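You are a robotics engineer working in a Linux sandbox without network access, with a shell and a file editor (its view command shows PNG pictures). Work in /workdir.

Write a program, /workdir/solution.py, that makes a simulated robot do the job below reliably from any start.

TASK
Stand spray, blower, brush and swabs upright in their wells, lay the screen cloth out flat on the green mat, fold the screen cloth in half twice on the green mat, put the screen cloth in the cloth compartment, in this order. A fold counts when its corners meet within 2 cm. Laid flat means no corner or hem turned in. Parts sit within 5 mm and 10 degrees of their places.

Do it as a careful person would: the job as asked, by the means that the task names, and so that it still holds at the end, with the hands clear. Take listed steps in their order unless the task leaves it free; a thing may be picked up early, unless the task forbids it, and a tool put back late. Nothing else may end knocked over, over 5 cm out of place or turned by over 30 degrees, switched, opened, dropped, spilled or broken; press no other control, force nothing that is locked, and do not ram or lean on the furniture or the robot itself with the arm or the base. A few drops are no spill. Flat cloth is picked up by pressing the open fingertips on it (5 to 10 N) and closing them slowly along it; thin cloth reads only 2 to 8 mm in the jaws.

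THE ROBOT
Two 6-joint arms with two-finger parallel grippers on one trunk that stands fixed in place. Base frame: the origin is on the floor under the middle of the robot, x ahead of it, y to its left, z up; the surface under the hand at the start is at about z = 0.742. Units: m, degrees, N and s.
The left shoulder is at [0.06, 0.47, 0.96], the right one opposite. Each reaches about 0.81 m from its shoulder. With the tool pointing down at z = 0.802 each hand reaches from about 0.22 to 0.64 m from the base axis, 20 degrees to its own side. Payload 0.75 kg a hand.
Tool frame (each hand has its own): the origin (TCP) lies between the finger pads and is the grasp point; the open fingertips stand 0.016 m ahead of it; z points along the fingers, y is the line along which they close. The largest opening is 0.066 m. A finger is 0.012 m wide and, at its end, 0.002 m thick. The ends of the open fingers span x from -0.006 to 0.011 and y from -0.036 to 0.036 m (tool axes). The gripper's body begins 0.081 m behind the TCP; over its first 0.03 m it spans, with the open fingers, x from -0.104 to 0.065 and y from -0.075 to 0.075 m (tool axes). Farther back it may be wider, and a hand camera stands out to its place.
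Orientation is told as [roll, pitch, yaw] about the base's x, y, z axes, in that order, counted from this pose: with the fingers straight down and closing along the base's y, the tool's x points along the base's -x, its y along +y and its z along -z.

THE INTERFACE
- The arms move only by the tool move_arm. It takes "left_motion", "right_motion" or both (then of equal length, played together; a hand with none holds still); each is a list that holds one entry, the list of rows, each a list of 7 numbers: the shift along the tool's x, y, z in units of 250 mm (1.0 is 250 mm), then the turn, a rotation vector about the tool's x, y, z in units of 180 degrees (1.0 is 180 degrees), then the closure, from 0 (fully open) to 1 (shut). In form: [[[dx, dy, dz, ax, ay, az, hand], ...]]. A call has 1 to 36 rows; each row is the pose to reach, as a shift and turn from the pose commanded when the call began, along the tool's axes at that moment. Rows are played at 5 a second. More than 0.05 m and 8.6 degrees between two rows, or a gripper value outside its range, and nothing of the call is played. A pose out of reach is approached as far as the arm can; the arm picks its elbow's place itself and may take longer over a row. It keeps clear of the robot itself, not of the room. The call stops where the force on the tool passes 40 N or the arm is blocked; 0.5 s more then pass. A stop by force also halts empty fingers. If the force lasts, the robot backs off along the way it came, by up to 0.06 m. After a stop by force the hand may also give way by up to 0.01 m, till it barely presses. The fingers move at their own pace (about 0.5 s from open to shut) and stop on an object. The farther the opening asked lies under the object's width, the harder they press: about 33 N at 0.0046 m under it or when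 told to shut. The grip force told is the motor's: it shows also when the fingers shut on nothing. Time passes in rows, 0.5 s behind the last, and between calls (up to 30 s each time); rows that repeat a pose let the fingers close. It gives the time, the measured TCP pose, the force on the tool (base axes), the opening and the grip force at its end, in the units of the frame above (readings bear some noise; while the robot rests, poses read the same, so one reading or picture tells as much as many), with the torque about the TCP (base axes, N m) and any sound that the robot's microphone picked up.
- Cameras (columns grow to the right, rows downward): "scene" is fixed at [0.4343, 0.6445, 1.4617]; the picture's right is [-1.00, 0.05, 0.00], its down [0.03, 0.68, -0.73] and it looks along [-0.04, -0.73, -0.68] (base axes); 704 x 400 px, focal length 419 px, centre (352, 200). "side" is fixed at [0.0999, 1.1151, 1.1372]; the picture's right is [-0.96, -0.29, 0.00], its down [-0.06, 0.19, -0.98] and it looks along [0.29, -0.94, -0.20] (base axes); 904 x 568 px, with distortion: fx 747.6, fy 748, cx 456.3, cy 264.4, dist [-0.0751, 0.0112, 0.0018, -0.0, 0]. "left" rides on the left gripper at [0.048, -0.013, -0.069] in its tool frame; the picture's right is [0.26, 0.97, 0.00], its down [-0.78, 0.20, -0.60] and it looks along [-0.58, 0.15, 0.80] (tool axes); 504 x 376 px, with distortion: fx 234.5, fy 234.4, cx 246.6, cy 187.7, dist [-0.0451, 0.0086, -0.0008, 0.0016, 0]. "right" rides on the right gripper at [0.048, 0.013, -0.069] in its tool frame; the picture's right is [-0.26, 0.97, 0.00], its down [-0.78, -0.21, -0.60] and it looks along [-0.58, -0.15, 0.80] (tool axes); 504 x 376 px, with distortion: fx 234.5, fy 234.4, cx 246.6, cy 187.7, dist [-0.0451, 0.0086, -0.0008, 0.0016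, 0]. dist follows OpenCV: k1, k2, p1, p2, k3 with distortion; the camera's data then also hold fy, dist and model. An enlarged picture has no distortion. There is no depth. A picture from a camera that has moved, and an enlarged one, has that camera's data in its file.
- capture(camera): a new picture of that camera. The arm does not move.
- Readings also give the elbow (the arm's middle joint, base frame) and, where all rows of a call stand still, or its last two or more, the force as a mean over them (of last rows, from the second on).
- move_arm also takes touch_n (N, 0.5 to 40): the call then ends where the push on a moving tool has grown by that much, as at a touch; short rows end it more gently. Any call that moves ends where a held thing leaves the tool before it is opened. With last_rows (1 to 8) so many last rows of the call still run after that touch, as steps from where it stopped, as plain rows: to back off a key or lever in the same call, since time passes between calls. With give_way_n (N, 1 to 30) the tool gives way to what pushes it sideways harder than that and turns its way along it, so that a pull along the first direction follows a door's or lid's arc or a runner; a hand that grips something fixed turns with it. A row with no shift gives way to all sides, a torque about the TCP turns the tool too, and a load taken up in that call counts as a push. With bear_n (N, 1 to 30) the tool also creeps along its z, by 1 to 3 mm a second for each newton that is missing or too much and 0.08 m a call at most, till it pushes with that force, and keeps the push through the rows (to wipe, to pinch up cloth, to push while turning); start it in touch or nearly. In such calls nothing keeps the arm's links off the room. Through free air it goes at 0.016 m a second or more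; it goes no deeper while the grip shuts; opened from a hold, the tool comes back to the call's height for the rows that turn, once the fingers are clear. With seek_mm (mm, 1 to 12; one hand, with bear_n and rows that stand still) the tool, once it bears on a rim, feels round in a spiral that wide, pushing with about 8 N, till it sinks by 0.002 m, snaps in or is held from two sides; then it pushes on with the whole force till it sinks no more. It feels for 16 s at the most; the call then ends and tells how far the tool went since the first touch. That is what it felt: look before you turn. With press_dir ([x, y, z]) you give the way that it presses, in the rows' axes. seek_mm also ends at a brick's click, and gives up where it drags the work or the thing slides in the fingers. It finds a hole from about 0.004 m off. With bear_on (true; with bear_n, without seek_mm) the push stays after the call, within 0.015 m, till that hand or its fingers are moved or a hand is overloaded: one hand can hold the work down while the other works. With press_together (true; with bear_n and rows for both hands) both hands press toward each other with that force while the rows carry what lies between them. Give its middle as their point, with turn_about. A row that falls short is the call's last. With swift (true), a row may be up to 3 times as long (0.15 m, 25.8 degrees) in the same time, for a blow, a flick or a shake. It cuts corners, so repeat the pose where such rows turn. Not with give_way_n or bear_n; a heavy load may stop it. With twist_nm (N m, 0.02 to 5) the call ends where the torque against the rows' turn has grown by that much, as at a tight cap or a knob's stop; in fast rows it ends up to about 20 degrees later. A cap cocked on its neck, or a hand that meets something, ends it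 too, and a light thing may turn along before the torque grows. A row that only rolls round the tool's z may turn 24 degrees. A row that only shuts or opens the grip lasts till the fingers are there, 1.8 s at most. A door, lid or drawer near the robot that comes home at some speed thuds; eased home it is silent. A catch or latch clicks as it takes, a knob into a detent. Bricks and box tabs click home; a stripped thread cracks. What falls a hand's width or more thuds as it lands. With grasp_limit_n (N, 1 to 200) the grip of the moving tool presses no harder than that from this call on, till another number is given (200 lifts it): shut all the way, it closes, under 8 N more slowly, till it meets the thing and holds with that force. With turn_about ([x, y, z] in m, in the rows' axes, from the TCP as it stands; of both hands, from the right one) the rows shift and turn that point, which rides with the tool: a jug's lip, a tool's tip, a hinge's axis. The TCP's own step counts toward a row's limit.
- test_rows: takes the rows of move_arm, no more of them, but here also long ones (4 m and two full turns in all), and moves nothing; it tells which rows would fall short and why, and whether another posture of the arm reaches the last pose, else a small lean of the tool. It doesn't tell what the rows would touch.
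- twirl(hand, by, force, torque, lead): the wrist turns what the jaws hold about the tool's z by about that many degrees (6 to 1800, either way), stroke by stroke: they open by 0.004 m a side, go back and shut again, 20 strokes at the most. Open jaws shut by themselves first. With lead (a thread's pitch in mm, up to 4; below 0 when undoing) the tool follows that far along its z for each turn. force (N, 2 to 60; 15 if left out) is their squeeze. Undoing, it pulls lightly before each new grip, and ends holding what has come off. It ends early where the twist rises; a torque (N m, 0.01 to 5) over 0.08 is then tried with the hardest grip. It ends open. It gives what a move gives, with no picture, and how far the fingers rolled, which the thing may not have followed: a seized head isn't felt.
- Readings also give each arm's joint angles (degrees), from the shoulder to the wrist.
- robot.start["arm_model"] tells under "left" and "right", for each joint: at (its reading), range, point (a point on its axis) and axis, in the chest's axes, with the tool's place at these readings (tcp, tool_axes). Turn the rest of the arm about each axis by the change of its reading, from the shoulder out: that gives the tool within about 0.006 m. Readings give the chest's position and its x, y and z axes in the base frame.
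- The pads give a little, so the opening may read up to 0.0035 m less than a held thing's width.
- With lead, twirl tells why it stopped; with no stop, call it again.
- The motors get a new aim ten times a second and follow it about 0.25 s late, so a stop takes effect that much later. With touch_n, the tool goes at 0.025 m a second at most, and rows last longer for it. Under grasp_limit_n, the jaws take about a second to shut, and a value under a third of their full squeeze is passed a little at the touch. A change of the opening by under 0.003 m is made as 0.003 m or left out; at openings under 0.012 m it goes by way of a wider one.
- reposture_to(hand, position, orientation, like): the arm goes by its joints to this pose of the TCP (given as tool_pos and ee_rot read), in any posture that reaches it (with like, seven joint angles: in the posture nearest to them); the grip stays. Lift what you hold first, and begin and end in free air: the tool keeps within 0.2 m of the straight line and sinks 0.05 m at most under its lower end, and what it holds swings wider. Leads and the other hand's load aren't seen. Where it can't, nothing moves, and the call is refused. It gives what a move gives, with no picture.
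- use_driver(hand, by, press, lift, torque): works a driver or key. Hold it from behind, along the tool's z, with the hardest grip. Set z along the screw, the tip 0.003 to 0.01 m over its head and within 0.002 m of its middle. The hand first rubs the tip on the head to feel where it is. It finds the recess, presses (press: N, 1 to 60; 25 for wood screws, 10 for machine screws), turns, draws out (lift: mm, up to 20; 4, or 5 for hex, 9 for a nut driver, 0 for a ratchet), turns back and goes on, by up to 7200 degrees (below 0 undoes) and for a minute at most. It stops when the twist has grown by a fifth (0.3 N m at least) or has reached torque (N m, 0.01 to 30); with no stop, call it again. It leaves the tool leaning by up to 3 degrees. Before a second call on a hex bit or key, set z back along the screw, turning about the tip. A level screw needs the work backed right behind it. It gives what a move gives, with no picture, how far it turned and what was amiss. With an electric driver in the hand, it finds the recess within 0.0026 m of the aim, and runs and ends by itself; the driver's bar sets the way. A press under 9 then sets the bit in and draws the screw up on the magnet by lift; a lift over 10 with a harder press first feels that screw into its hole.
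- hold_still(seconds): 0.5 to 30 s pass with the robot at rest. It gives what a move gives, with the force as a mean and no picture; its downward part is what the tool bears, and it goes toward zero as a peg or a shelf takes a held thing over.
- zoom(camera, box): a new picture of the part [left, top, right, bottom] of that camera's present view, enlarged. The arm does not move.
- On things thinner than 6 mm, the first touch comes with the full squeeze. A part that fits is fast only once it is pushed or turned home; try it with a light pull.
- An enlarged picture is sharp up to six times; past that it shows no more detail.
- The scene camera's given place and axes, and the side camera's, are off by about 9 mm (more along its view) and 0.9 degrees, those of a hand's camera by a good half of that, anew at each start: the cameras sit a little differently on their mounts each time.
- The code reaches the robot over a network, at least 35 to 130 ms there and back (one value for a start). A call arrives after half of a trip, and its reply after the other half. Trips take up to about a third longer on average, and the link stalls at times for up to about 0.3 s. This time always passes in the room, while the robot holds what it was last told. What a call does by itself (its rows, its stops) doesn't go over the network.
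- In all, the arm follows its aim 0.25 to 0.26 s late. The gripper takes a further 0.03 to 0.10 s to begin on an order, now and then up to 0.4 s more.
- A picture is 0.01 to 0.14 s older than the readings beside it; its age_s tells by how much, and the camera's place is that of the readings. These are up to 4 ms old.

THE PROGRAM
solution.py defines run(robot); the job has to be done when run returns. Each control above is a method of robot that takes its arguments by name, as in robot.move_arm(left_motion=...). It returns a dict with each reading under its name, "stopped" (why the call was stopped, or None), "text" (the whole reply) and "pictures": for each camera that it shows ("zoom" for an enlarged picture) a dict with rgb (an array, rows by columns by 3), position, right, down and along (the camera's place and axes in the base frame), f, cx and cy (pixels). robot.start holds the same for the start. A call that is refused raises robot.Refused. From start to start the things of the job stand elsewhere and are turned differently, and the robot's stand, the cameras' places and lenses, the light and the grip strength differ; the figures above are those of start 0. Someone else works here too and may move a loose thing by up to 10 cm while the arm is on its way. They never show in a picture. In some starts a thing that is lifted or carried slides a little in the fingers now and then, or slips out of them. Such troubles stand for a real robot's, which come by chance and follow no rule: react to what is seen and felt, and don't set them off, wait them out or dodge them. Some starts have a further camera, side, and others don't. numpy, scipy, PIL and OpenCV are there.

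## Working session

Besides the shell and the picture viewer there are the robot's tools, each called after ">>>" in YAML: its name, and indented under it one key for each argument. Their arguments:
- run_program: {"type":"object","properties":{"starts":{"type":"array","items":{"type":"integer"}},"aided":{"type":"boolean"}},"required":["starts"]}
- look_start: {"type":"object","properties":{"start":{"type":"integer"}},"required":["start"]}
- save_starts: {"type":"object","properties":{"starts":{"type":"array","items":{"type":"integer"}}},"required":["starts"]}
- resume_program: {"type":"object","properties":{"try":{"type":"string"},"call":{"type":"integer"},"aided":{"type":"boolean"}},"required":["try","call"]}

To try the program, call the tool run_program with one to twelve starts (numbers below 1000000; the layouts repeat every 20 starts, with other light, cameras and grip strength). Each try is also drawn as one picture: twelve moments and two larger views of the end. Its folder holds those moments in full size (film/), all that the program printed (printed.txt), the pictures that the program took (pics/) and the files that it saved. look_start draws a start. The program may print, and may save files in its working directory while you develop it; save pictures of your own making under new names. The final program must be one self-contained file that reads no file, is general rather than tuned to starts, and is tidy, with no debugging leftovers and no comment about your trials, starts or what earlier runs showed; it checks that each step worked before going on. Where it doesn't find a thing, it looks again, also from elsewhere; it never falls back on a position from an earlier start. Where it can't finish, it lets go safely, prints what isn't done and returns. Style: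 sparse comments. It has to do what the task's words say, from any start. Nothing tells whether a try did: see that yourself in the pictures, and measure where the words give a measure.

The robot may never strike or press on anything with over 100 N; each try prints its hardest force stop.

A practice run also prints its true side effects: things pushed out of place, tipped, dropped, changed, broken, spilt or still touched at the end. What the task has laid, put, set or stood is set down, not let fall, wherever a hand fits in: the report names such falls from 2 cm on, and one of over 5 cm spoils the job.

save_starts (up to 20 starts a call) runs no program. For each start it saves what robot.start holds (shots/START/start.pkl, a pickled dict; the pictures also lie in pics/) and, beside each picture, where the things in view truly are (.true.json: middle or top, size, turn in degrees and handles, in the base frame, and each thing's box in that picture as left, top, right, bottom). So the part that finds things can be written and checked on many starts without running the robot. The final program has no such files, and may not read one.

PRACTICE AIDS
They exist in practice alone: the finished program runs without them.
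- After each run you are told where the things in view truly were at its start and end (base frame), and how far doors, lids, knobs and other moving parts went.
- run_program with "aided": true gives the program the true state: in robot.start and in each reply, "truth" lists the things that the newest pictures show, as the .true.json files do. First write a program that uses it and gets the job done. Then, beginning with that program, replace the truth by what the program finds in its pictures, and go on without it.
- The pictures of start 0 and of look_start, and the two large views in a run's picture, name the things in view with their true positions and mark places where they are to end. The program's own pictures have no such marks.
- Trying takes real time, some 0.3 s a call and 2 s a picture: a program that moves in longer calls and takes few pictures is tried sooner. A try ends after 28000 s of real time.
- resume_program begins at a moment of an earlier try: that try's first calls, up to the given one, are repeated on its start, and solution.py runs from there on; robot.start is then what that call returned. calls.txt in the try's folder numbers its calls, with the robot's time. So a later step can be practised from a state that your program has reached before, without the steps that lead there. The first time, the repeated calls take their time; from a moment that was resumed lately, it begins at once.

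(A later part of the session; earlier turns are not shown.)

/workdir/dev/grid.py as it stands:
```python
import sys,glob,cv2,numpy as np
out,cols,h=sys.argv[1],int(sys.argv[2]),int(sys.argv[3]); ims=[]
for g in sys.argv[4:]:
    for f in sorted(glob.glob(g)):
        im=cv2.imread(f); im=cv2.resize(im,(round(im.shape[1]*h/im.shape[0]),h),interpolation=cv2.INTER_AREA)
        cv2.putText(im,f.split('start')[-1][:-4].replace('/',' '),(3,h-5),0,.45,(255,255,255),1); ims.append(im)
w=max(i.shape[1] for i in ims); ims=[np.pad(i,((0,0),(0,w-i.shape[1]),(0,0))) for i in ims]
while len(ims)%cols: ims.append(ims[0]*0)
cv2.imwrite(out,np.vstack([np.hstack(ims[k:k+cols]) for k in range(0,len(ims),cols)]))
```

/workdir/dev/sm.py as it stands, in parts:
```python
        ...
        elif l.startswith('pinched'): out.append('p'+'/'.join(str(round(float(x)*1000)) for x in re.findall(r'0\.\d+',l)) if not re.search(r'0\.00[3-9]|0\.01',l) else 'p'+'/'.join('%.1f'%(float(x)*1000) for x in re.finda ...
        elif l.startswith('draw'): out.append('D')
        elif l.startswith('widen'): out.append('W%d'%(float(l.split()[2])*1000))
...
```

>>> run_program:
  starts: [96,97,98,99,100,101,102,103,104,105,106,107]
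  aided: true

```text
start 96: the program ran to its end; ended at 1011 s after 562 calls; force stops 0; side effects: none; picture: runs/083_start96/film.png
truly, at the start (base frame, m): spray bottle middle [0.736, 0.25, 0.799], turned -87.0 degrees; air blower middle [0.589, 0.171, 0.802], turned 60.0 degrees; dust brush middle [0.507, 0.137, 0.795], turned -65.0 degrees; swab tube middle [0.471, 0.218, 0.784], turned 90.0 degrees; screen cloth middle [0.407, 0.225, 0.757], its own corners [[0.377, 0.339, 0.741], [0.376, 0.222, 0.741], [0.498, 0.144, 0.764], [0.323, 0.224, 0.741]], 26% lying open; green mat top [0.46, -0.12, 0.742], turned 90.0 degrees; cloth compartment top [0.386, -0.455, 0.744], turned -90.0 degrees; network plug middle [0.512, 0.421, 0.747], turned -90.0 degrees; network lead middle [0.376, 0.45, 0.743]; network plug middle [0.512, 0.479, 0.747], turned -90.0 degrees; sound plug middle [0.513, 0.546, 0.745], turned -90.0 degrees
truly, at the end (base frame, m): spray bottle middle [0.523, -0.378, 0.803], turned -99.0 degrees; air blower middle [0.522, -0.435, 0.806], turned 95.0 degrees; dust brush middle [0.522, -0.49, 0.799], turned -89.0 degrees; swab tube middle [0.523, -0.533, 0.788], turned 60.0 degrees; screen cloth middle [0.388, -0.444, 0.749], its own corners [[0.46, -0.385, 0.757], [0.449, -0.37, 0.745], [0.449, -0.366, 0.747], [0.455, -0.366, 0.75]], 26% lying open; green mat top [0.46, -0.12, 0.742], turned 90.0 degrees; cloth compartment top [0.386, -0.455, 0.744], turned -90.0 degrees; sound lead middle [0.376, 0.575, 0.743]; network lead middle [0.376, 0.45, 0.743]; kit case middle [0.42, -0.455, 0.754], turned -90.0 degrees; network plug middle [0.512, 0.479, 0.747], turned -90.0 degrees; sound plug middle [0.513, 0.604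, 0.745], turned -90.0 degrees; network plug middle [0.512, 0.421, 0.747], turned -90.0 degrees; video plug middle [0.511, 0.671, 0.746], turned -90.0 degrees

start 97: the program ran to its end; ended at 1197 s after 627 calls; force stops 0; side effects: none; picture: runs/083_start97/film.png
truly, at the start (base frame, m): spray bottle middle [0.646, 0.205, 0.799], turned -66.0 degrees; air blower middle [0.552, 0.247, 0.802], turned -117.0 degrees; dust brush middle [0.5, 0.131, 0.795], turned -88.0 degrees; swab tube middle [0.588, 0.377, 0.784], turned 38.0 degrees; screen cloth middle [0.372, 0.136, 0.764], its own corners [[0.331, 0.237, 0.741], [0.36, 0.126, 0.741], [0.465, 0.096, 0.748], [0.306, 0.131, 0.741]], 18% lying open; green mat top [0.46, -0.12, 0.742], turned 90.0 degrees; cloth compartment top [0.386, -0.455, 0.744], turned -90.0 degrees; sound lead middle [0.376, 0.575, 0.743]; video plug middle [0.51, 0.671, 0.746], turned -90.0 degrees; sound plug middle [0.513, 0.604, 0.745], turned -90.0 degrees; sound plug middle [0.513, 0.546, 0.745], turned -90.0 degrees; network lead middle [0.376, 0.45, 0.743]; network plug middle [0.512, 0.479, 0.747], turned -90.0 degrees; kit case middle [0.42, -0.455, 0.754], turned -90.0 degrees; network plug middle [0.512, 0.421, 0.747], turned -90.0 degrees
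truly, at the end (base frame, m): spray bottle middle [0.522, -0.38, 0.803], turned 173.0 degrees; air blower middle [0.521, -0.438, 0.806], turned -148.0 degrees; dust brush middle [0.522, -0.49, 0.799], turned -77.0 degrees; swab tube middle [0.523, -0.534, 0.788], turned -68.0 degrees; screen cloth middle [0.449, -0.087, 0.744], its own corners [[0.307, 0.064, 0.743], [0.581, 0.048, 0.743], [0.59, -0.234, 0.743], [0.298, -0.23, 0.743]], 98% lying open; green mat top [0.46, -0.12, 0.742], turned 90.0 degrees; cloth compartment top [0.386, -0.455, 0.744], turned -90.0 degrees; sound lead middle [0.376, 0.575, 0.743]; network lead middle [0.376, 0.45, 0.743]; kit case middle [0.42, -0.455, 0.754], turned -90.0 degrees; sound plug middle [0.513, 0.546, 0.745], turned -90.0 degrees; network plug middle [0.512, 0.479, 0.747], turned -90.0 degrees; sound plug middle [0.513, 0.604, 0.745], turned -90.0 degrees; network plug middle [0.512, 0.421, 0.747], turned -90.0 degrees

start 98: the program ran to its end; ended at 873 s after 472 calls; force stops 0; side effects: none; picture: runs/083_start98/film.png
truly, at the start (base frame, m): spray bottle middle [0.699, 0.271, 0.799], turned -153.0 degrees; air blower middle [0.529, 0.188, 0.802], turned -11.0 degrees; dust brush middle [0.552, 0.114, 0.795], turned -79.0 degrees; swab tube middle [0.496, 0.313, 0.784], turned 0.0 degrees; screen cloth middle [0.332, 0.182, 0.76], its own corners [[0.331, 0.285, 0.741], [0.341, 0.195, 0.741], [0.42, 0.075, 0.743], [0.243, 0.207, 0.751]], 21% lying open; green mat top [0.46, -0.12, 0.742], turned 90.0 degrees; cloth compartment top [0.386, -0.455, 0.744], turned -90.0 degrees; network plug middle [0.512, 0.421, 0.747], turned -90.0 degrees; network lead middle [0.376, 0.45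, 0.743]; network plug middle [0.512, 0.479, 0.747], turned -90.0 degrees
truly, at the end (base frame, m): spray bottle middle [0.522, -0.38, 0.803], turned 147.0 degrees; air blower middle [0.523, -0.435, 0.806], turned -35.0 degrees; dust brush middle [0.52, -0.489, 0.799], turned -99.0 degrees; swab tube middle [0.521, -0.532, 0.788], turned -42.0 degrees; screen cloth middle [0.389, -0.453, 0.753], its own corners [[0.47, -0.421, 0.752], [0.472, -0.383, 0.745], [0.465, -0.405, 0.745], [0.437, -0.366, 0.745]], 26% lying open; green mat top [0.46, -0.12, 0.742], turned 90.0 degrees; cloth compartment top [0.386, -0.455, 0.744], turned -90.0 degrees; sound lead middle [0.376, 0.575, 0.743]; network lead middle [0.376, 0.45, 0.743]; kit case middle [0.42, -0.455, 0.754], turned -90.0 degrees; sound plug middle [0.513, 0.546, 0.745], turned -90.0 degrees; network plug middle [0.512, 0.479, 0.747], turned -90.0 degrees; sound plug middle [0.513, 0.604, 0.745], turned -90.0 degrees; network plug middle [0.512, 0.421, 0.747], turned -90.0 degrees; video plug middle [0.511, 0.671, 0.746], turned -90.0 degrees

start 99: the program ran to its end; ended at 1013 s after 553 calls; force stops 0; side effects: none; picture: runs/083_start99/film.png
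truly, at the start (base frame, m): spray bottle middle [0.516, 0.181, 0.799], turned 151.0 degrees; air blower middle [0.65, 0.25, 0.802], turned -174.0 degrees; dust brush middle [0.444, 0.136, 0.795], turned -90.0 degrees; swab tube middle [0.66, 0.358, 0.784], turned 71.0 degrees; screen cloth middle [0.344, 0.152, 0.761], its own corners [[0.354, 0.266, 0.745], [0.329, 0.149, 0.741], [0.426, 0.042, 0.746], [0.322, 0.211, 0.768]], 19% lying open; green mat top [0.46, -0.12, 0.742], turned 90.0 degrees; cloth compartment top [0.386, -0.455, 0.744], turned -90.0 degrees; network lead middle [0.376, 0.45, 0.743]; network plug middle [0.512, 0.421, 0.747], turned -90.0 degrees; network plug middle [0.512, 0.479, 0.747], turned -90.0 degrees; kit case middle [0.42, -0.455, 0.754], turned -90.0 degrees; sound lead middle [0.376, 0.575, 0.743]; sound plug middle [0.513, 0.546, 0.745], turned -90.0 degrees
truly, at the end (base frame, m): spray bottle middle [0.523, -0.379, 0.803], turned -173.0 degrees; air blower middle [0.52, -0.437, 0.806], turned 152.0 degrees; dust brush middle [0.52, -0.489, 0.799], turned -14.0 degrees; swab tube middle [0.521, -0.533, 0.788], turned 10.0 degrees; screen cloth middle [0.379, -0.456, 0.75], its own corners [[0.438, -0.392, 0.761], [0.434, -0.381, 0.745], [0.44, -0.389, 0.746], [0.434, -0.36, 0.745]], 27% lying open; green mat top [0.46, -0.12, 0.742], turned 90.0 degrees; cloth compartment top [0.386, -0.455, 0.744], turned -90.0 degrees; sound lead middle [0.376, 0.575, 0.743]; network lead middle [0.376, 0.45, 0.743]; kit case middle [0.42, -0.455, 0.754], turned -90.0 degrees; sound plug middle [0.513, 0.546, 0.745], turned -90.0 degrees; network plug middle [0.512, 0.479, 0.747], turned -90.0 degrees; sound plug middle [0.513,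 0.604, 0.745], turned -90.0 degrees; network plug middle [0.512, 0.421, 0.747], turned -90.0 degrees

start 100: the program ran to its end; ended at 960 s after 529 calls; force stops 0; side effects: none; picture: runs/083_start100/film.png
truly, at the start (base frame, m): spray bottle middle [0.667, 0.201, 0.799], turned -78.0 degrees; air blower middle [0.616, 0.314, 0.802], turned 141.0 degrees; dust brush middle [0.564, 0.133, 0.795], turned -72.0 degrees; swab tube middle [0.46, 0.172, 0.784], turned -87.0 degrees; screen cloth middle [0.347, 0.143, 0.762], its own corners [[0.318, 0.245, 0.741], [0.346, 0.139, 0.741], [0.427, 0.106, 0.752], [0.297, 0.167, 0.741]], 21% lying open; green mat top [0.46, -0.12, 0.742], turned 90.0 degrees; cloth compartment top [0.386, -0.455, 0.744], turned -90.0 degrees; sound lead middle [0.376, 0.575, 0.743]; video plug middle [0.511, 0.671, 0.746], turned -90.0 degrees; sound plug middle [0.513, 0.604, 0.745], turned -90.0 degrees; sound plug middle [0.513, 0.546, 0.745], turned -90.0 degrees; network lead middle [0.376, 0.45, 0.743]; kit case middle [0.42, -0.455, 0.754], turned -90.0 degrees; network plug middle [0.512, 0.479, 0.747], turned -90.0 degrees
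truly, at the end (base frame, m): spray bottle middle [0.52, -0.38, 0.803], turned -125.0 degrees; air blower middle [0.521, -0.436, 0.806], turned 100.0 degrees; dust brush middle [0.52, -0.49, 0.799], turned -64.0 degrees; swab tube middle [0.521, -0.533, 0.788], turned -92.0 degrees; screen cloth middle [0.378, -0.468, 0.75], its own corners [[0.442, -0.376, 0.749], [0.443, -0.406, 0.748], [0.436, -0.394, 0.745], [0.437, -0.406, 0.758]], 26% lying open; green mat top [0.46, -0.12, 0.742], turned 90.0 degrees; cloth compartment top [0.386, -0.455, 0.744], turned -90.0 degrees; sound lead middle [0.376, 0.575, 0.743]; network lead middle [0.376, 0.45, 0.743]; kit case middle [0.42, -0.455, 0.754], turned -90.0 degrees; sound plug middle [0.513, 0.546, 0.745], turned -90.0 degrees; network plug middle [0.512, 0.479, 0.747], turned -90.0 degrees; sound plug middle [0.513, 0.604, 0.745], turned -90.0 degrees; network plug middle [0.512, 0.421, 0.747], turned -90.0 degrees; video plug middle [0.511, 0.671, 0.746], turned -90.0 degrees

start 101: the program ran to its end; ended at 1238 s after 654 calls; force stops 0; side effects: none; picture: runs/083_start101/film.png
truly, at the start (base frame, m): spray bottle middle [0.466, 0.31, 0.799], turned -100.0 degrees; air blower middle [0.622, 0.128, 0.802], turned -150.0 degrees; dust brush middle [0.497, 0.107, 0.795], turned -90.0 degrees; swab tube middle [0.604, 0.2, 0.784], turned 38.0 degrees; screen cloth middle [0.379, 0.17, 0.76], its own corners [[0.34, 0.275, 0.741], [0.375, 0.176, 0.741], [0.485, 0.111, 0.741], [0.295, 0.143, 0.741]], 23% lying open; green mat top [0.46, -0.17, 0.742], turned 90.0 degrees; cloth compartment top [0.386, -0.505, 0.744], turned -90.0 degrees; network lead middle [0.376, 0.4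, 0.743]; network plug middle [0.512, 0.371, 0.747], turned -90.0 degrees; network plug middle [0.512, 0.429, 0.747], turned -90.0 degrees; kit case middle [0.42, -0.505, 0.754], turned -90.0 degrees; sound plug middle [0.513, 0.496, 0.745], turned -90.0 degrees; sound lead middle [0.376, 0.525, 0.743]
truly, at the end (base frame, m): spray bottle middle [0.522, -0.429, 0.803], turned -140.0 degrees; air blower middle [0.522, -0.485, 0.806], turned 171.0 degrees; dust brush middle [0.521, -0.539, 0.799], turned -109.0 degrees; swab tube middle [0.523, -0.583, 0.788], turned 8.0 degrees; screen cloth middle [0.396, -0.172, 0.746], its own corners [[0.486, -0.343, 0.744], [0.301, -0.277, 0.75], [0.286, 0.0, 0.744], [0.565, -0.078, 0.743]], 83% lying open; green mat top [0.46, -0.17, 0.742], turned 90.0 degrees; cloth compartment top [0.386, -0.505, 0.744], turned -90.0 degrees; sound lead middle [0.376, 0.525, 0.743]; kit case middle [0.42, -0.505, 0.754], turned -90.0 degrees; network lead middle [0.376, 0.4, 0.743]; sound plug middle [0.513, 0.554, 0.745], turned -90.0 degrees; sound plug middle [0.513, 0.496, 0.745], turned -90.0 degrees; network plug middle [0.512, 0.429, 0.747], turned -90.0 degrees; network plug middle [0.512, 0.371, 0.747], turned -90.0 degrees

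start 102: the program ran to its end; ended at 1361 s after 691 calls; force stops 0; side effects: none; picture: runs/083_start102/film.png
truly, at the start (base frame, m): spray bottle middle [0.622, 0.301, 0.799], turned -46.0 degrees; air blower middle [0.555, 0.181, 0.802], turned -169.0 degrees; dust brush middle [0.467, 0.151, 0.795], turned -76.0 degrees; swab tube middle [0.473, 0.258, 0.784], turned -111.0 degrees; screen cloth middle [0.406, 0.124, 0.761], its own corners [[0.362, 0.216, 0.741], [0.391, 0.118, 0.741], [0.504, 0.02, 0.743], [0.357, 0.138, 0.741]], 22% lying open; green mat top [0.46, -0.12, 0.742], turned 90.0 degrees; cloth compartment top [0.386, -0.455, 0.744], turned -90.0 degrees; sound lead middle [0.376, 0.575, 0.743]; video plug middle [0.511, 0.671, 0.746], turned -90.0 degrees; sound plug middle [0.513, 0.604, 0.745], turned -90.0 degrees; kit case middle [0.42, -0.455, 0.754], turned -90.0 degrees; sound plug middle [0.513, 0.546, 0.745], turned -90.0 degrees; network lead middle [0.376, 0.45, 0.743]; network plug middle [0.512, 0.479, 0.747], turned -90.0 degrees
truly, at the end (base frame, m): spray bottle middle [0.523, -0.38, 0.803], turned -83.0 degrees; air blower middle [0.523, -0.437, 0.806], turned -137.0 degrees; dust brush middle [0.522, -0.49, 0.799], turned -141.0 degrees; swab tube middle [0.523, -0.533, 0.788], turned -142.0 degrees; screen cloth middle [0.432, -0.094, 0.745], its own corners [[0.576, 0.056, 0.743], [0.284, 0.043, 0.743], [0.287, -0.237, 0.743], [0.569, -0.224, 0.763]], 96% lying open; green mat top [0.46, -0.12, 0.742], turned 90.0 degrees; cloth compartment top [0.386, -0.455, 0.744], turned -90.0 degrees; sound lead middle [0.376, 0.575, 0.743]; network lead middle [0.376, 0.45, 0.743]; kit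 case middle [0.42, -0.455, 0.754], turned -90.0 degrees; sound plug middle [0.513, 0.546, 0.745], turned -90.0 degrees; network plug middle [0.512, 0.479, 0.747], turned -90.0 degrees; sound plug middle [0.513, 0.604, 0.745], turned -90.0 degrees; network plug middle [0.512, 0.421, 0.747], turned -90.0 degrees; video plug middle [0.511, 0.671, 0.746], turned -90.0 degrees

start 103: the program ran to its end; ended at 1044 s after 562 calls; force stops 0; side effects: none; picture: runs/083_start103/film.png
truly, at the start (base frame, m): spray bottle middle [0.587, 0.405, 0.799], turned 30.0 degrees; air blower middle [0.556, 0.25, 0.802], turned 142.0 degrees; dust brush middle [0.546, 0.136, 0.795], turned -71.0 degrees; swab tube middle [0.594, 0.329, 0.784], turned -126.0 degrees; screen cloth middle [0.371, 0.139, 0.762], its own corners [[0.394, 0.254, 0.744], [0.358, 0.152, 0.741], [0.444, 0.033, 0.743], [0.347, 0.194, 0.773]], 19% lying open; green mat top [0.46, -0.12, 0.742], turned 90.0 degrees; cloth compartment top [0.386, -0.455, 0.744], turned -90.0 degrees; sound lead middle [0.376, 0.575, 0.743]; video plug middle [0.51, 0.671, 0.746], turned -90.0 degrees; sound plug middle [0.513, 0.604, 0.745], turned -90.0 degrees; sound plug middle [0.513, 0.546, 0.745], turned -90.0 degrees; network lead middle [0.376, 0.45, 0.743]; network plug middle [0.512, 0.479, 0.747], turned -90.0 degrees
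truly, at the end (base frame, m): spray bottle middle [0.521, -0.38, 0.803], turned -113.0 degrees; air blower middle [0.522, -0.437, 0.806], turned 96.0 degrees; dust brush middle [0.522, -0.489, 0.799], turned -93.0 degrees; swab tube middle [0.523, -0.534, 0.788], turned -168.0 degrees; screen cloth middle [0.444, -0.106, 0.744], its own corners [[0.582, 0.051, 0.743], [0.578, -0.23, 0.77], [0.305, -0.26, 0.743], [0.288, 0.034, 0.746]], 100% lying open; green mat top [0.46, -0.12, 0.742], turned 90.0 degrees; cloth compartment top [0.386, -0.455, 0.744], turned -90.0 degrees; sound lead middle [0.376, 0.575, 0.743]; network lead middle [0.376, 0.45, 0.743]; kit case middle [0.42, -0.455, 0.754], turned -90.0 degrees; sound plug middle [0.513, 0.546, 0.745], turned -90.0 degrees; network plug middle [0.512, 0.479, 0.747], turned -90.0 degrees; sound plug middle [0.513, 0.604, 0.745], turned -90.0 degrees; network plug middle [0.512, 0.421, 0.747], turned -90.0 degrees; video plug middle [0.51, 0.671, 0.746], turned -90.0 degrees

start 104: the program ran to its end; ended at 1273 s after 625 calls; force stops 0; side effects: none; picture: runs/083_start104/film.png
truly, at the start (base frame, m): spray bottle middle [0.539, 0.2, 0.799], turned 152.0 degrees; air blower middle [0.7, 0.21, 0.802], turned 141.0 degrees; dust brush middle [0.565, 0.129, 0.795], turned -95.0 degrees; swab tube middle [0.646, 0.371, 0.784], turned 161.0 degrees; screen cloth middle [0.386, 0.252, 0.762], its own corners [[0.398, 0.365, 0.745], [0.395, 0.245, 0.741], [0.474, 0.177, 0.741], [0.362, 0.299, 0.772]], 19% lying open; green mat top [0.46, -0.12, 0.742], turned 90.0 degrees; cloth compartment top [0.386, -0.455, 0.744], turned -90.0 degrees; sound lead middle [0.376, 0.575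, 0.743]; video plug middle [0.511, 0.671, 0.746], turned -90.0 degrees; sound plug middle [0.513, 0.604, 0.745], turned -90.0 degrees; sound plug middle [0.513, 0.546, 0.745], turned -90.0 degrees; network lead middle [0.376, 0.45, 0.743]; kit case middle [0.42, -0.455, 0.754], turned -90.0 degrees
truly, at the end (base frame, m): spray bottle middle [0.523, -0.38, 0.803], turned 130.0 degrees; air blower middle [0.523, -0.436, 0.806], turned 113.0 degrees; dust brush middle [0.522, -0.489, 0.799], turned -118.0 degrees; swab tube middle [0.521, -0.533, 0.788], turned 55.0 degrees; screen cloth middle [0.484, 0.011, 0.745], its own corners [[0.386, 0.189, 0.741], [0.335, -0.072, 0.752], [0.591, -0.166, 0.752], [0.55, 0.113, 0.763]], 84% lying open; green mat top [0.46, -0.12, 0.742], turned 90.0 degrees; cloth compartment top [0.386, -0.455, 0.744], turned -90.0 degrees; sound lead middle [0.376, 0.575, 0.743]; network lead middle [0.376, 0.45, 0.743]; kit case middle [0.42, -0.455, 0.754], turned -90.0 degrees; sound plug middle [0.513, 0.546, 0.745], turned -90.0 degrees; network plug middle [0.512, 0.479, 0.747], turned -90.0 degrees; sound plug middle [0.513, 0.604, 0.745], turned -90.0 degrees; network plug middle [0.512, 0.421, 0.747], turned -90.0 degrees

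start 105: the program ran to its end; ended at 1074 s after 579 calls; force stops 0; side effects: none; picture: runs/083_start105/film.png
truly, at the start (base frame, m): spray bottle middle [0.608, 0.289, 0.799], turned -21.0 degrees; air blower middle [0.385, 0.338, 0.802], turned -163.0 degrees; dust brush middle [0.471, 0.133, 0.795], turned -77.0 degrees; swab tube middle [0.618, 0.217, 0.784], turned -69.0 degrees; screen cloth middle [0.353, 0.117, 0.76], its own corners [[0.288, 0.214, 0.741], [0.345, 0.133, 0.741], [0.463, 0.035, 0.743], [0.346, 0.149, 0.782]], 20% lying open; green mat top [0.46, -0.12, 0.742], turned 90.0 degrees; cloth compartment top [0.386, -0.455, 0.744], turned -90.0 degrees; sound lead middle [0.376, 0.575, 0.743]; video plug middle [0.511, 0.671, 0.746], turned -90.0 degrees; sound plug middle [0.513, 0.604, 0.745], turned -90.0 degrees; sound plug middle [0.513, 0.546, 0.745], turned -90.0 degrees; network lead middle [0.376, 0.45, 0.743]; network plug middle [0.512, 0.479, 0.747], turned -90.0 degrees
truly, at the end (base frame, m): spray bottle middle [0.521, -0.379, 0.803], turned -33.0 degrees; air blower middle [0.52, -0.437, 0.806], turned -155.0 degrees; dust brush middle [0.521, -0.488, 0.799], turned -98.0 degrees; swab tube middle [0.523, -0.533, 0.788], turned -77.0 degrees; screen cloth middle [0.386, -0.152, 0.749], its own corners [[0.352, 0.05, 0.753], [0.453, -0.127, 0.743], [0.331, -0.312, 0.743], [0.497, -0.191, 0.743]], 45% lying open; green mat top [0.46, -0.12, 0.742], turned 90.0 degrees; cloth compartment top [0.386, -0.455, 0.744], turned -90.0 degrees; sound lead middle [0.376, 0.575, 0.743]; network lead middle [0.376, 0.45, 0.743]; kit case middle [0.42, -0.455, 0.754], turned -90.0 degrees; sound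 plug middle [0.513, 0.546, 0.745], turned -90.0 degrees; network plug middle [0.512, 0.479, 0.747], turned -90.0 degrees; sound plug middle [0.513, 0.604, 0.745], turned -90.0 degrees; network plug middle [0.512, 0.421, 0.747], turned -90.0 degrees; video plug middle [0.511, 0.671, 0.746], turned -90.0 degrees

start 106: the program ran to its end; ended at 1104 s after 597 calls; force stops 0; side effects: none; picture: runs/083_start106/film.png
truly, at the start (base frame, m): spray bottle middle [0.511, 0.249, 0.799], turned 91.0 degrees; air blower middle [0.671, 0.176, 0.802], turned -88.0 degrees; dust brush middle [0.542, 0.131, 0.795], turned -78.0 degrees; swab tube middle [0.482, 0.164, 0.784], turned -115.0 degrees; screen cloth middle [0.394, 0.191, 0.761], its own corners [[0.369, 0.303, 0.741], [0.384, 0.193, 0.741], [0.502, 0.097, 0.755], [0.329, 0.212, 0.741]], 23% lying open; green mat top [0.46, -0.12, 0.742], turned 90.0 degrees; cloth compartment top [0.386, -0.455, 0.744], turned -90.0 degrees; network lead middle [0.376, 0.45, 0.743]; kit case middle [0.42, -0.455, 0.754], turned -90.0 degrees
truly, at the end (base frame, m): spray bottle middle [0.52, -0.38, 0.803], turned 58.0 degrees; air blower middle [0.521, -0.435, 0.806], turned -103.0 degrees; dust brush middle [0.521, -0.489, 0.799], turned -144.0 degrees; swab tube middle [0.52, -0.533, 0.788], turned -45.0 degrees; screen cloth middle [0.462, -0.009, 0.746], its own corners [[0.574, -0.178, 0.743], [0.335, -0.102, 0.743], [0.355, 0.166, 0.742], [0.543, 0.101, 0.746]], 84% lying open; green mat top [0.46, -0.12, 0.742], turned 90.0 degrees; cloth compartment top [0.386, -0.455, 0.744], turned -90.0 degrees; kit case middle [0.42, -0.455, 0.754], turned -90.0 degrees

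start 107: the program ran to its end; ended at 863 s after 483 calls; force stops 0; side effects: none; picture: runs/083_start107/film.png
truly, at the start (base frame, m): spray bottle middle [0.421, 0.344, 0.799], turned -60.0 degrees; air blower middle [0.539, 0.226, 0.802], turned 24.0 degrees; dust brush middle [0.641, 0.108, 0.795], turned -87.0 degrees; swab tube middle [0.662, 0.193, 0.784], turned 82.0 degrees; screen cloth middle [0.325, 0.168, 0.757], its own corners [[0.279, 0.258, 0.741], [0.33, 0.173, 0.741], [0.408, 0.109, 0.741], [0.229, 0.13, 0.741]], 26% lying open; green mat top [0.46, -0.12, 0.742], turned 90.0 degrees; cloth compartment top [0.386, -0.455, 0.744], turned -90.0 degrees; network lead middle [0.376, 0.45, 0.743]; network plug middle [0.512, 0.421, 0.747], turned -90.0 degrees; network plug middle [0.512, 0.479, 0.747], turned -90.0 degrees
truly, at the end (base frame, m): spray bottle middle [0.522, -0.38, 0.803], turned -98.0 degrees; air blower middle [0.522, -0.437, 0.806], turned -5.0 degrees; dust brush middle [0.521, -0.49, 0.799], turned -127.0 degrees; swab tube middle [0.52, -0.534, 0.788], turned 50.0 degrees; screen cloth middle [0.387, -0.443, 0.75], its own corners [[0.456, -0.378, 0.759], [0.449, -0.377, 0.757], [0.45, -0.358, 0.745], [0.451, -0.392, 0.753]], 27% lying open; green mat top [0.46, -0.12, 0.742], turned 90.0 degrees; cloth compartment top [0.386, -0.455, 0.744], turned -90.0 degrees; network lead middle [0.376, 0.45, 0.743]; kit case middle [0.42, -0.455, 0.754], turned -90.0 degrees; network plug middle [0.512, 0.421, 0.747], turned -90.0 degrees
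```

```bash
cd /workdir; sed -i "s/        elif l.startswith('draw'): out.append('D')/        elif l.startswith('draw'): out.append('D')\n        elif l.startswith('scooped'): out.append('S%.1f@%d'%(float(l.split()[1])*1000,float(l.split()[2])*1000))\n        elif 'blocked' in l: out.append('BLOCKED')/" dev/sm.py; python3 dev/sm.py $(ls -d runs/083_* | sort -t t -k3 -n)
```

```text
96 .26 D p2 .36 D p2 .43 W349 p2 .68 p2/2 
   n47 c340 .98 F[-5,-1,1,-2]z[7,1,1,4] m11,4 p2/2 
   n49 c366 .51 STRIP 8,8 S2.3@31 
   n51 c385 .5 STRIP 12,13 S2.6@33 
   n53 c403 .49 STRIP 14,15 S3.0@39 
   n56 c423 .27 PK47 [[-3,-1,1],[0,-14,6],[-2,32,1],[4,-16,3]] D p2 .43 W348 p2 .63 p2/2 
   n61 c496 .98 F[-1,0,1,-2]z[1,1,1,1] m9,4 p2/2 
   n63 c522 .51 STRIP 5,8 S7.0@30 
   n66 c542 .26 PK17 [[-2,2,17],[-2,-5,1],[0,-2,3],[5,7,5]] S7.2@27 
   n73 c561 .26 PK24 [[7,-13,15],[-4,2,3],[-4,6,5],[2,6,8]] The kit is packed.
97 .18 D p2 .47 W338 p3 .46 p2/2 
   n42 c292 .86 F[-1,-4,-6,-105]z[1,14,1,-1] p2/2 
   n44 c323 .9 F[0,-41,0,-24]z[1,4,1,1] 
   n45 c340 .98 F[2,-1,-10,2]z[2,5,1,1] m15,4 p2/2 
   n47 c371 .98 F[1,1,0,3]z[1,4,1,1] m6,5 p2/2 
   n49 c397 .51 STRIP 6,9 S4.6@33 
   n52 c417 .26 PK39 [[-8,-6,24],[-16,18,1],[15,-6,3],[9,-5,1]] D p2 .41 W351 p2 .39 .39 D p2 .52 D p2 .49 W351 p2 .58 p2/2 
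   n62 c553 .86 F[-12,-35,-6,-91]z[26,9,2,5] p2/2 .85 p2/2 
   n66 c615 .98 F[0,-31,-13,1]z[1,1,1,1] m19,11 Stopped: the cloth cou
98 .21 D p2 .46 D p2 .39 D p2 .4 W347 p2 .58 p2/2 .84 p2/2 
   n46 c372 .88 F[-2,-30,0,-38]z[1,8,1,9] 
   n47 c388 1.0 F[-4,0,2,-2]z[1,8,1,10] m5,6 p2/2 
   n49 c414 .52 STRIP 3,10 S3.5@37 
   n51 c432 .49 STRIP 15,17 S7.8@43 
   n54 c452 .26 PK40 [[2,-19,15],[6,19,1],[4,-6,1],[-10,5,1]] S3.1@36 
   n61 c471 .26 PK64 [[9,-27,10],[11,11,3],[4,-11,3],[-24,28,3]] The kit is packed.
99 .19 D p2 .3 D p6.3 .36 W343 p2 LOST:hang_and_lay>carry .47 D p2 .49 D p2 .55 W346 p2 .71 NEAR p2/2 
   n48 c424 .97 F[-2,-7,-9,-24]z[4,17,1,10] m12,14 
   n49 c438 .99 F[-2,-6,-7,-3]z[4,17,1,9] m6,7 p2/2 
   n51 c466 .51 STRIP 2,12 S2.7@29 
   n53 c488 .47 STRIP 5,18 S2.4@33 
   n55 c506 .48 STRIP 7,16 S7.7@38 
   n58 c530 .28 PK36 [[-9,6,15],[-2,-8,1],[4,-16,1],[6,20,1]] S7.8@27 
   n65 c552 .27 PK36 [[2,-12,19],[-3,-1,3],[4,-9,4],[-3,20,3]] The kit is packed.
tart100 .21 D p3.5 .35 D p2 .49 W368 p2 .55 p2/0 p3.0 .42 D p2 .5 W354 p2 .59 p2/2 .81 p3.0/2.2 
   n50 c425 1.0 F[2,-7,-10,1]z[1,22,3,2] m6,7 p2/2 
   n52 c451 .51 STRIP 5,24 S3.2@34 
   n54 c470 .49 STRIP 15,23 S3.0@35 
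   n56 c488 .48 STRIP 14,25 S7.0@42 
   n59 c509 .28 PK31 [[8,18,4],[4,-13,5],[-3,-2,1],[-8,-2,11]] S3.0@31 
   n66 c528 .26 PK31 [[3,20,7],[4,-10,6],[-4,2,3],[-3,-10,16]] The kit is packed.
tart101 .23 D p2 .48 D p2 .51 D p2 .51 W349 p2 .64 .64 D p2 .48 W371 p2 .62 p2/2 .75 p2/2 .68 D p2 .39 W360 LOST:pinch>approach .4 D p3 .44 W353 p3 .57 p2/2 .72 p2/2 .84 p2/2 .84 NEAR p2/2 LOST:lay_by_best>set_flat .59 p2/2 .8 p2/2 Stopped: the cloth cou
tart102 .22 D p2 .31 W323 p2 .51 p2/2 LOST:hang_and_lay>carry .54 D p9.5 .38 W324 p2 .59 p2/2 
   n46 c354 .98 F[-6,-8,-6,0]z[5,12,4,1] m11,6 p2/2 
   n48 c380 .51 STRIP 8,28 S2.4@30 
   n50 c398 .48 STRIP 10,33 S2.4@34 
   n52 c417 .5 STRIP 12,29 S3.2@40 
   n55 c437 .26 PK53 [[-4,32,20],[-9,-20,30],[4,0,1],[10,-12,2]] D p1 .42 W359 p2 .53 p3/2 .43 D p2 .37 W364 p2 .44 p2/2 .58 p2/2 
   n67 c602 .87 F[-29,-87,-23,-22]z[-1,1,1,1] p2/2 .85 p2/2 
   n71 c661 .95 F[-15,-2,-13,-11]z[1,1,1,21] m24,19 p2/2 Stopped: the cloth cou
tart103 .19 D LOST:approach>shift_in .19 D LOST:approach>shift_in .19 D p2 .69 D p2 .51 W343 p2 .59 p2.3/9.9 
   n45 c334 .89 F[-108,0,-20,-24]z[-1,1,18,7] p2/2 
   n47 c366 .92 F[-46,1,-14,-4]z[1,1,19,-1] 
   n48 c384 1.0 F[-3,-1,-15,-3]z[1,1,19,1] m4,7 p2/2 
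   n50 c411 .52 STRIP 3,15 S3.0@35 
   n52 c430 .51 STRIP 6,16 S3.0@40 
   n54 c448 .5 STRIP 8,9 D p2 .63 W364 p2 .51 p2/3 .85 p2/2 
   n61 c551 1.0 F[3,-14,-17,2]z[1,28,1,4] m6,13 Stopped: the cloth cou
tart104 .19 D p2 .3 D p3 .43 D p4.3 .38 D p3 .35 W308 .4 D p5.0 .45 D p4.0 .42 D p3.6 .45 D p10.8 .46 W324 p2 .55 p2/2 .83 p2/2 .69 p2/2 .81 D p3 .37 D p2 .37 W339 p2 .52 p2/2 Stopped: the cloth cou
tart105 .22 D p2 .49 D p2 .43 W349 p2 .64 p2/2 
   n43 c309 .92 F[-40,-1,2,-7]z[5,1,1,9] p2/2 
   n45 c334 .87 F[-4,-65,3,-65]z[6,1,0,11] p2/2 
   n47 c364 .98 F[0,-2,0,1]z[6,1,1,5] m4,6 p2/2 
   n49 c391 .5 STRIP 6,6 S3.3@31 
   n51 c410 .48 STRIP 4,18 S2.6@34 
   n53 c428 .49 STRIP 7,33 D p2 .33 D p2 .41 D p3.0 .43 D p2 .35 W352 p2 .48 p2/3 .46 D p3 Stopped: the cloth cou
tart106 .23 D p2 .46 D p2 .41 W331 p2 .52 p2/2 .85 p2/2 
   n48 c347 .94 F[-3,-44,3,0]z[1,1,2,1] LOST:pull_straight>approach 
   n49 c359 .94 F[-3,-44,3,0]z[1,1,2,1] p2.2/8.3 
   n51 c392 .95 F[-1,-36,3,0]z[1,1,1,1] ! 
   n52 c410 .99 F[-7,-3,2,-1]z[1,1,1,1] m9,4 p2/2 
   n54 c437 .53 STRIP 6,9 S2.9@34 
   n56 c459 .49 STRIP 5,17 S2.9@37 
   n58 c481 .48 STRIP 11,27 D p2 
   n59 c506 .47 STRIP 21,28 D p2 .45 D p2 .46 W357 p2 .51 p2/2 Stopped: the cloth cou
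tart107 .26 D p3 .34 D p2 .49 W363 p2 .56 p2.3/3.0 
   n43 c314 .86 F[-23,-16,-126,-18]z[1,-1,2,26] p9.5/2.3 
   n45 c341 .86 F[-102,-18,-39,-8]z[3,10,-1,1] p2/2 
   n47 c373 1.0 F[-5,-13,-8,-4]z[1,13,1,1] m8,11 
   n48 c390 1.0 F[-2,-11,-7,-4]z[1,13,1,1] m6,11 p2/2 
   n50 c419 .52 STRIP 6,17 S2.7@38 
   n52 c438 .49 STRIP 20,22 S4.6@44 
   n55 c462 .26 PK28 [[7,0,26],[-5,-4,13],[-1,11,1],[-2,-8,16]] S4.2@32 
   n62 c482 .27 PK34 [[5,-2,17],[-3,-1,15],[-2,18,3],[-1,-16,11]] The kit is packed.
```

```bash
cd /workdir; python3 dev/grid.py tmp/g1.png 4 290 runs/083_start96/n{50,52,54,55,64,65}_[tso]*.png runs/083_start97/n{50,51}_*.png runs/083_start98/n{50,52,53,55}_*.png runs/083_start105/n{50,52}_*.png runs/083_start106/n{55,57}_*.png
```

```text
(no output)
```

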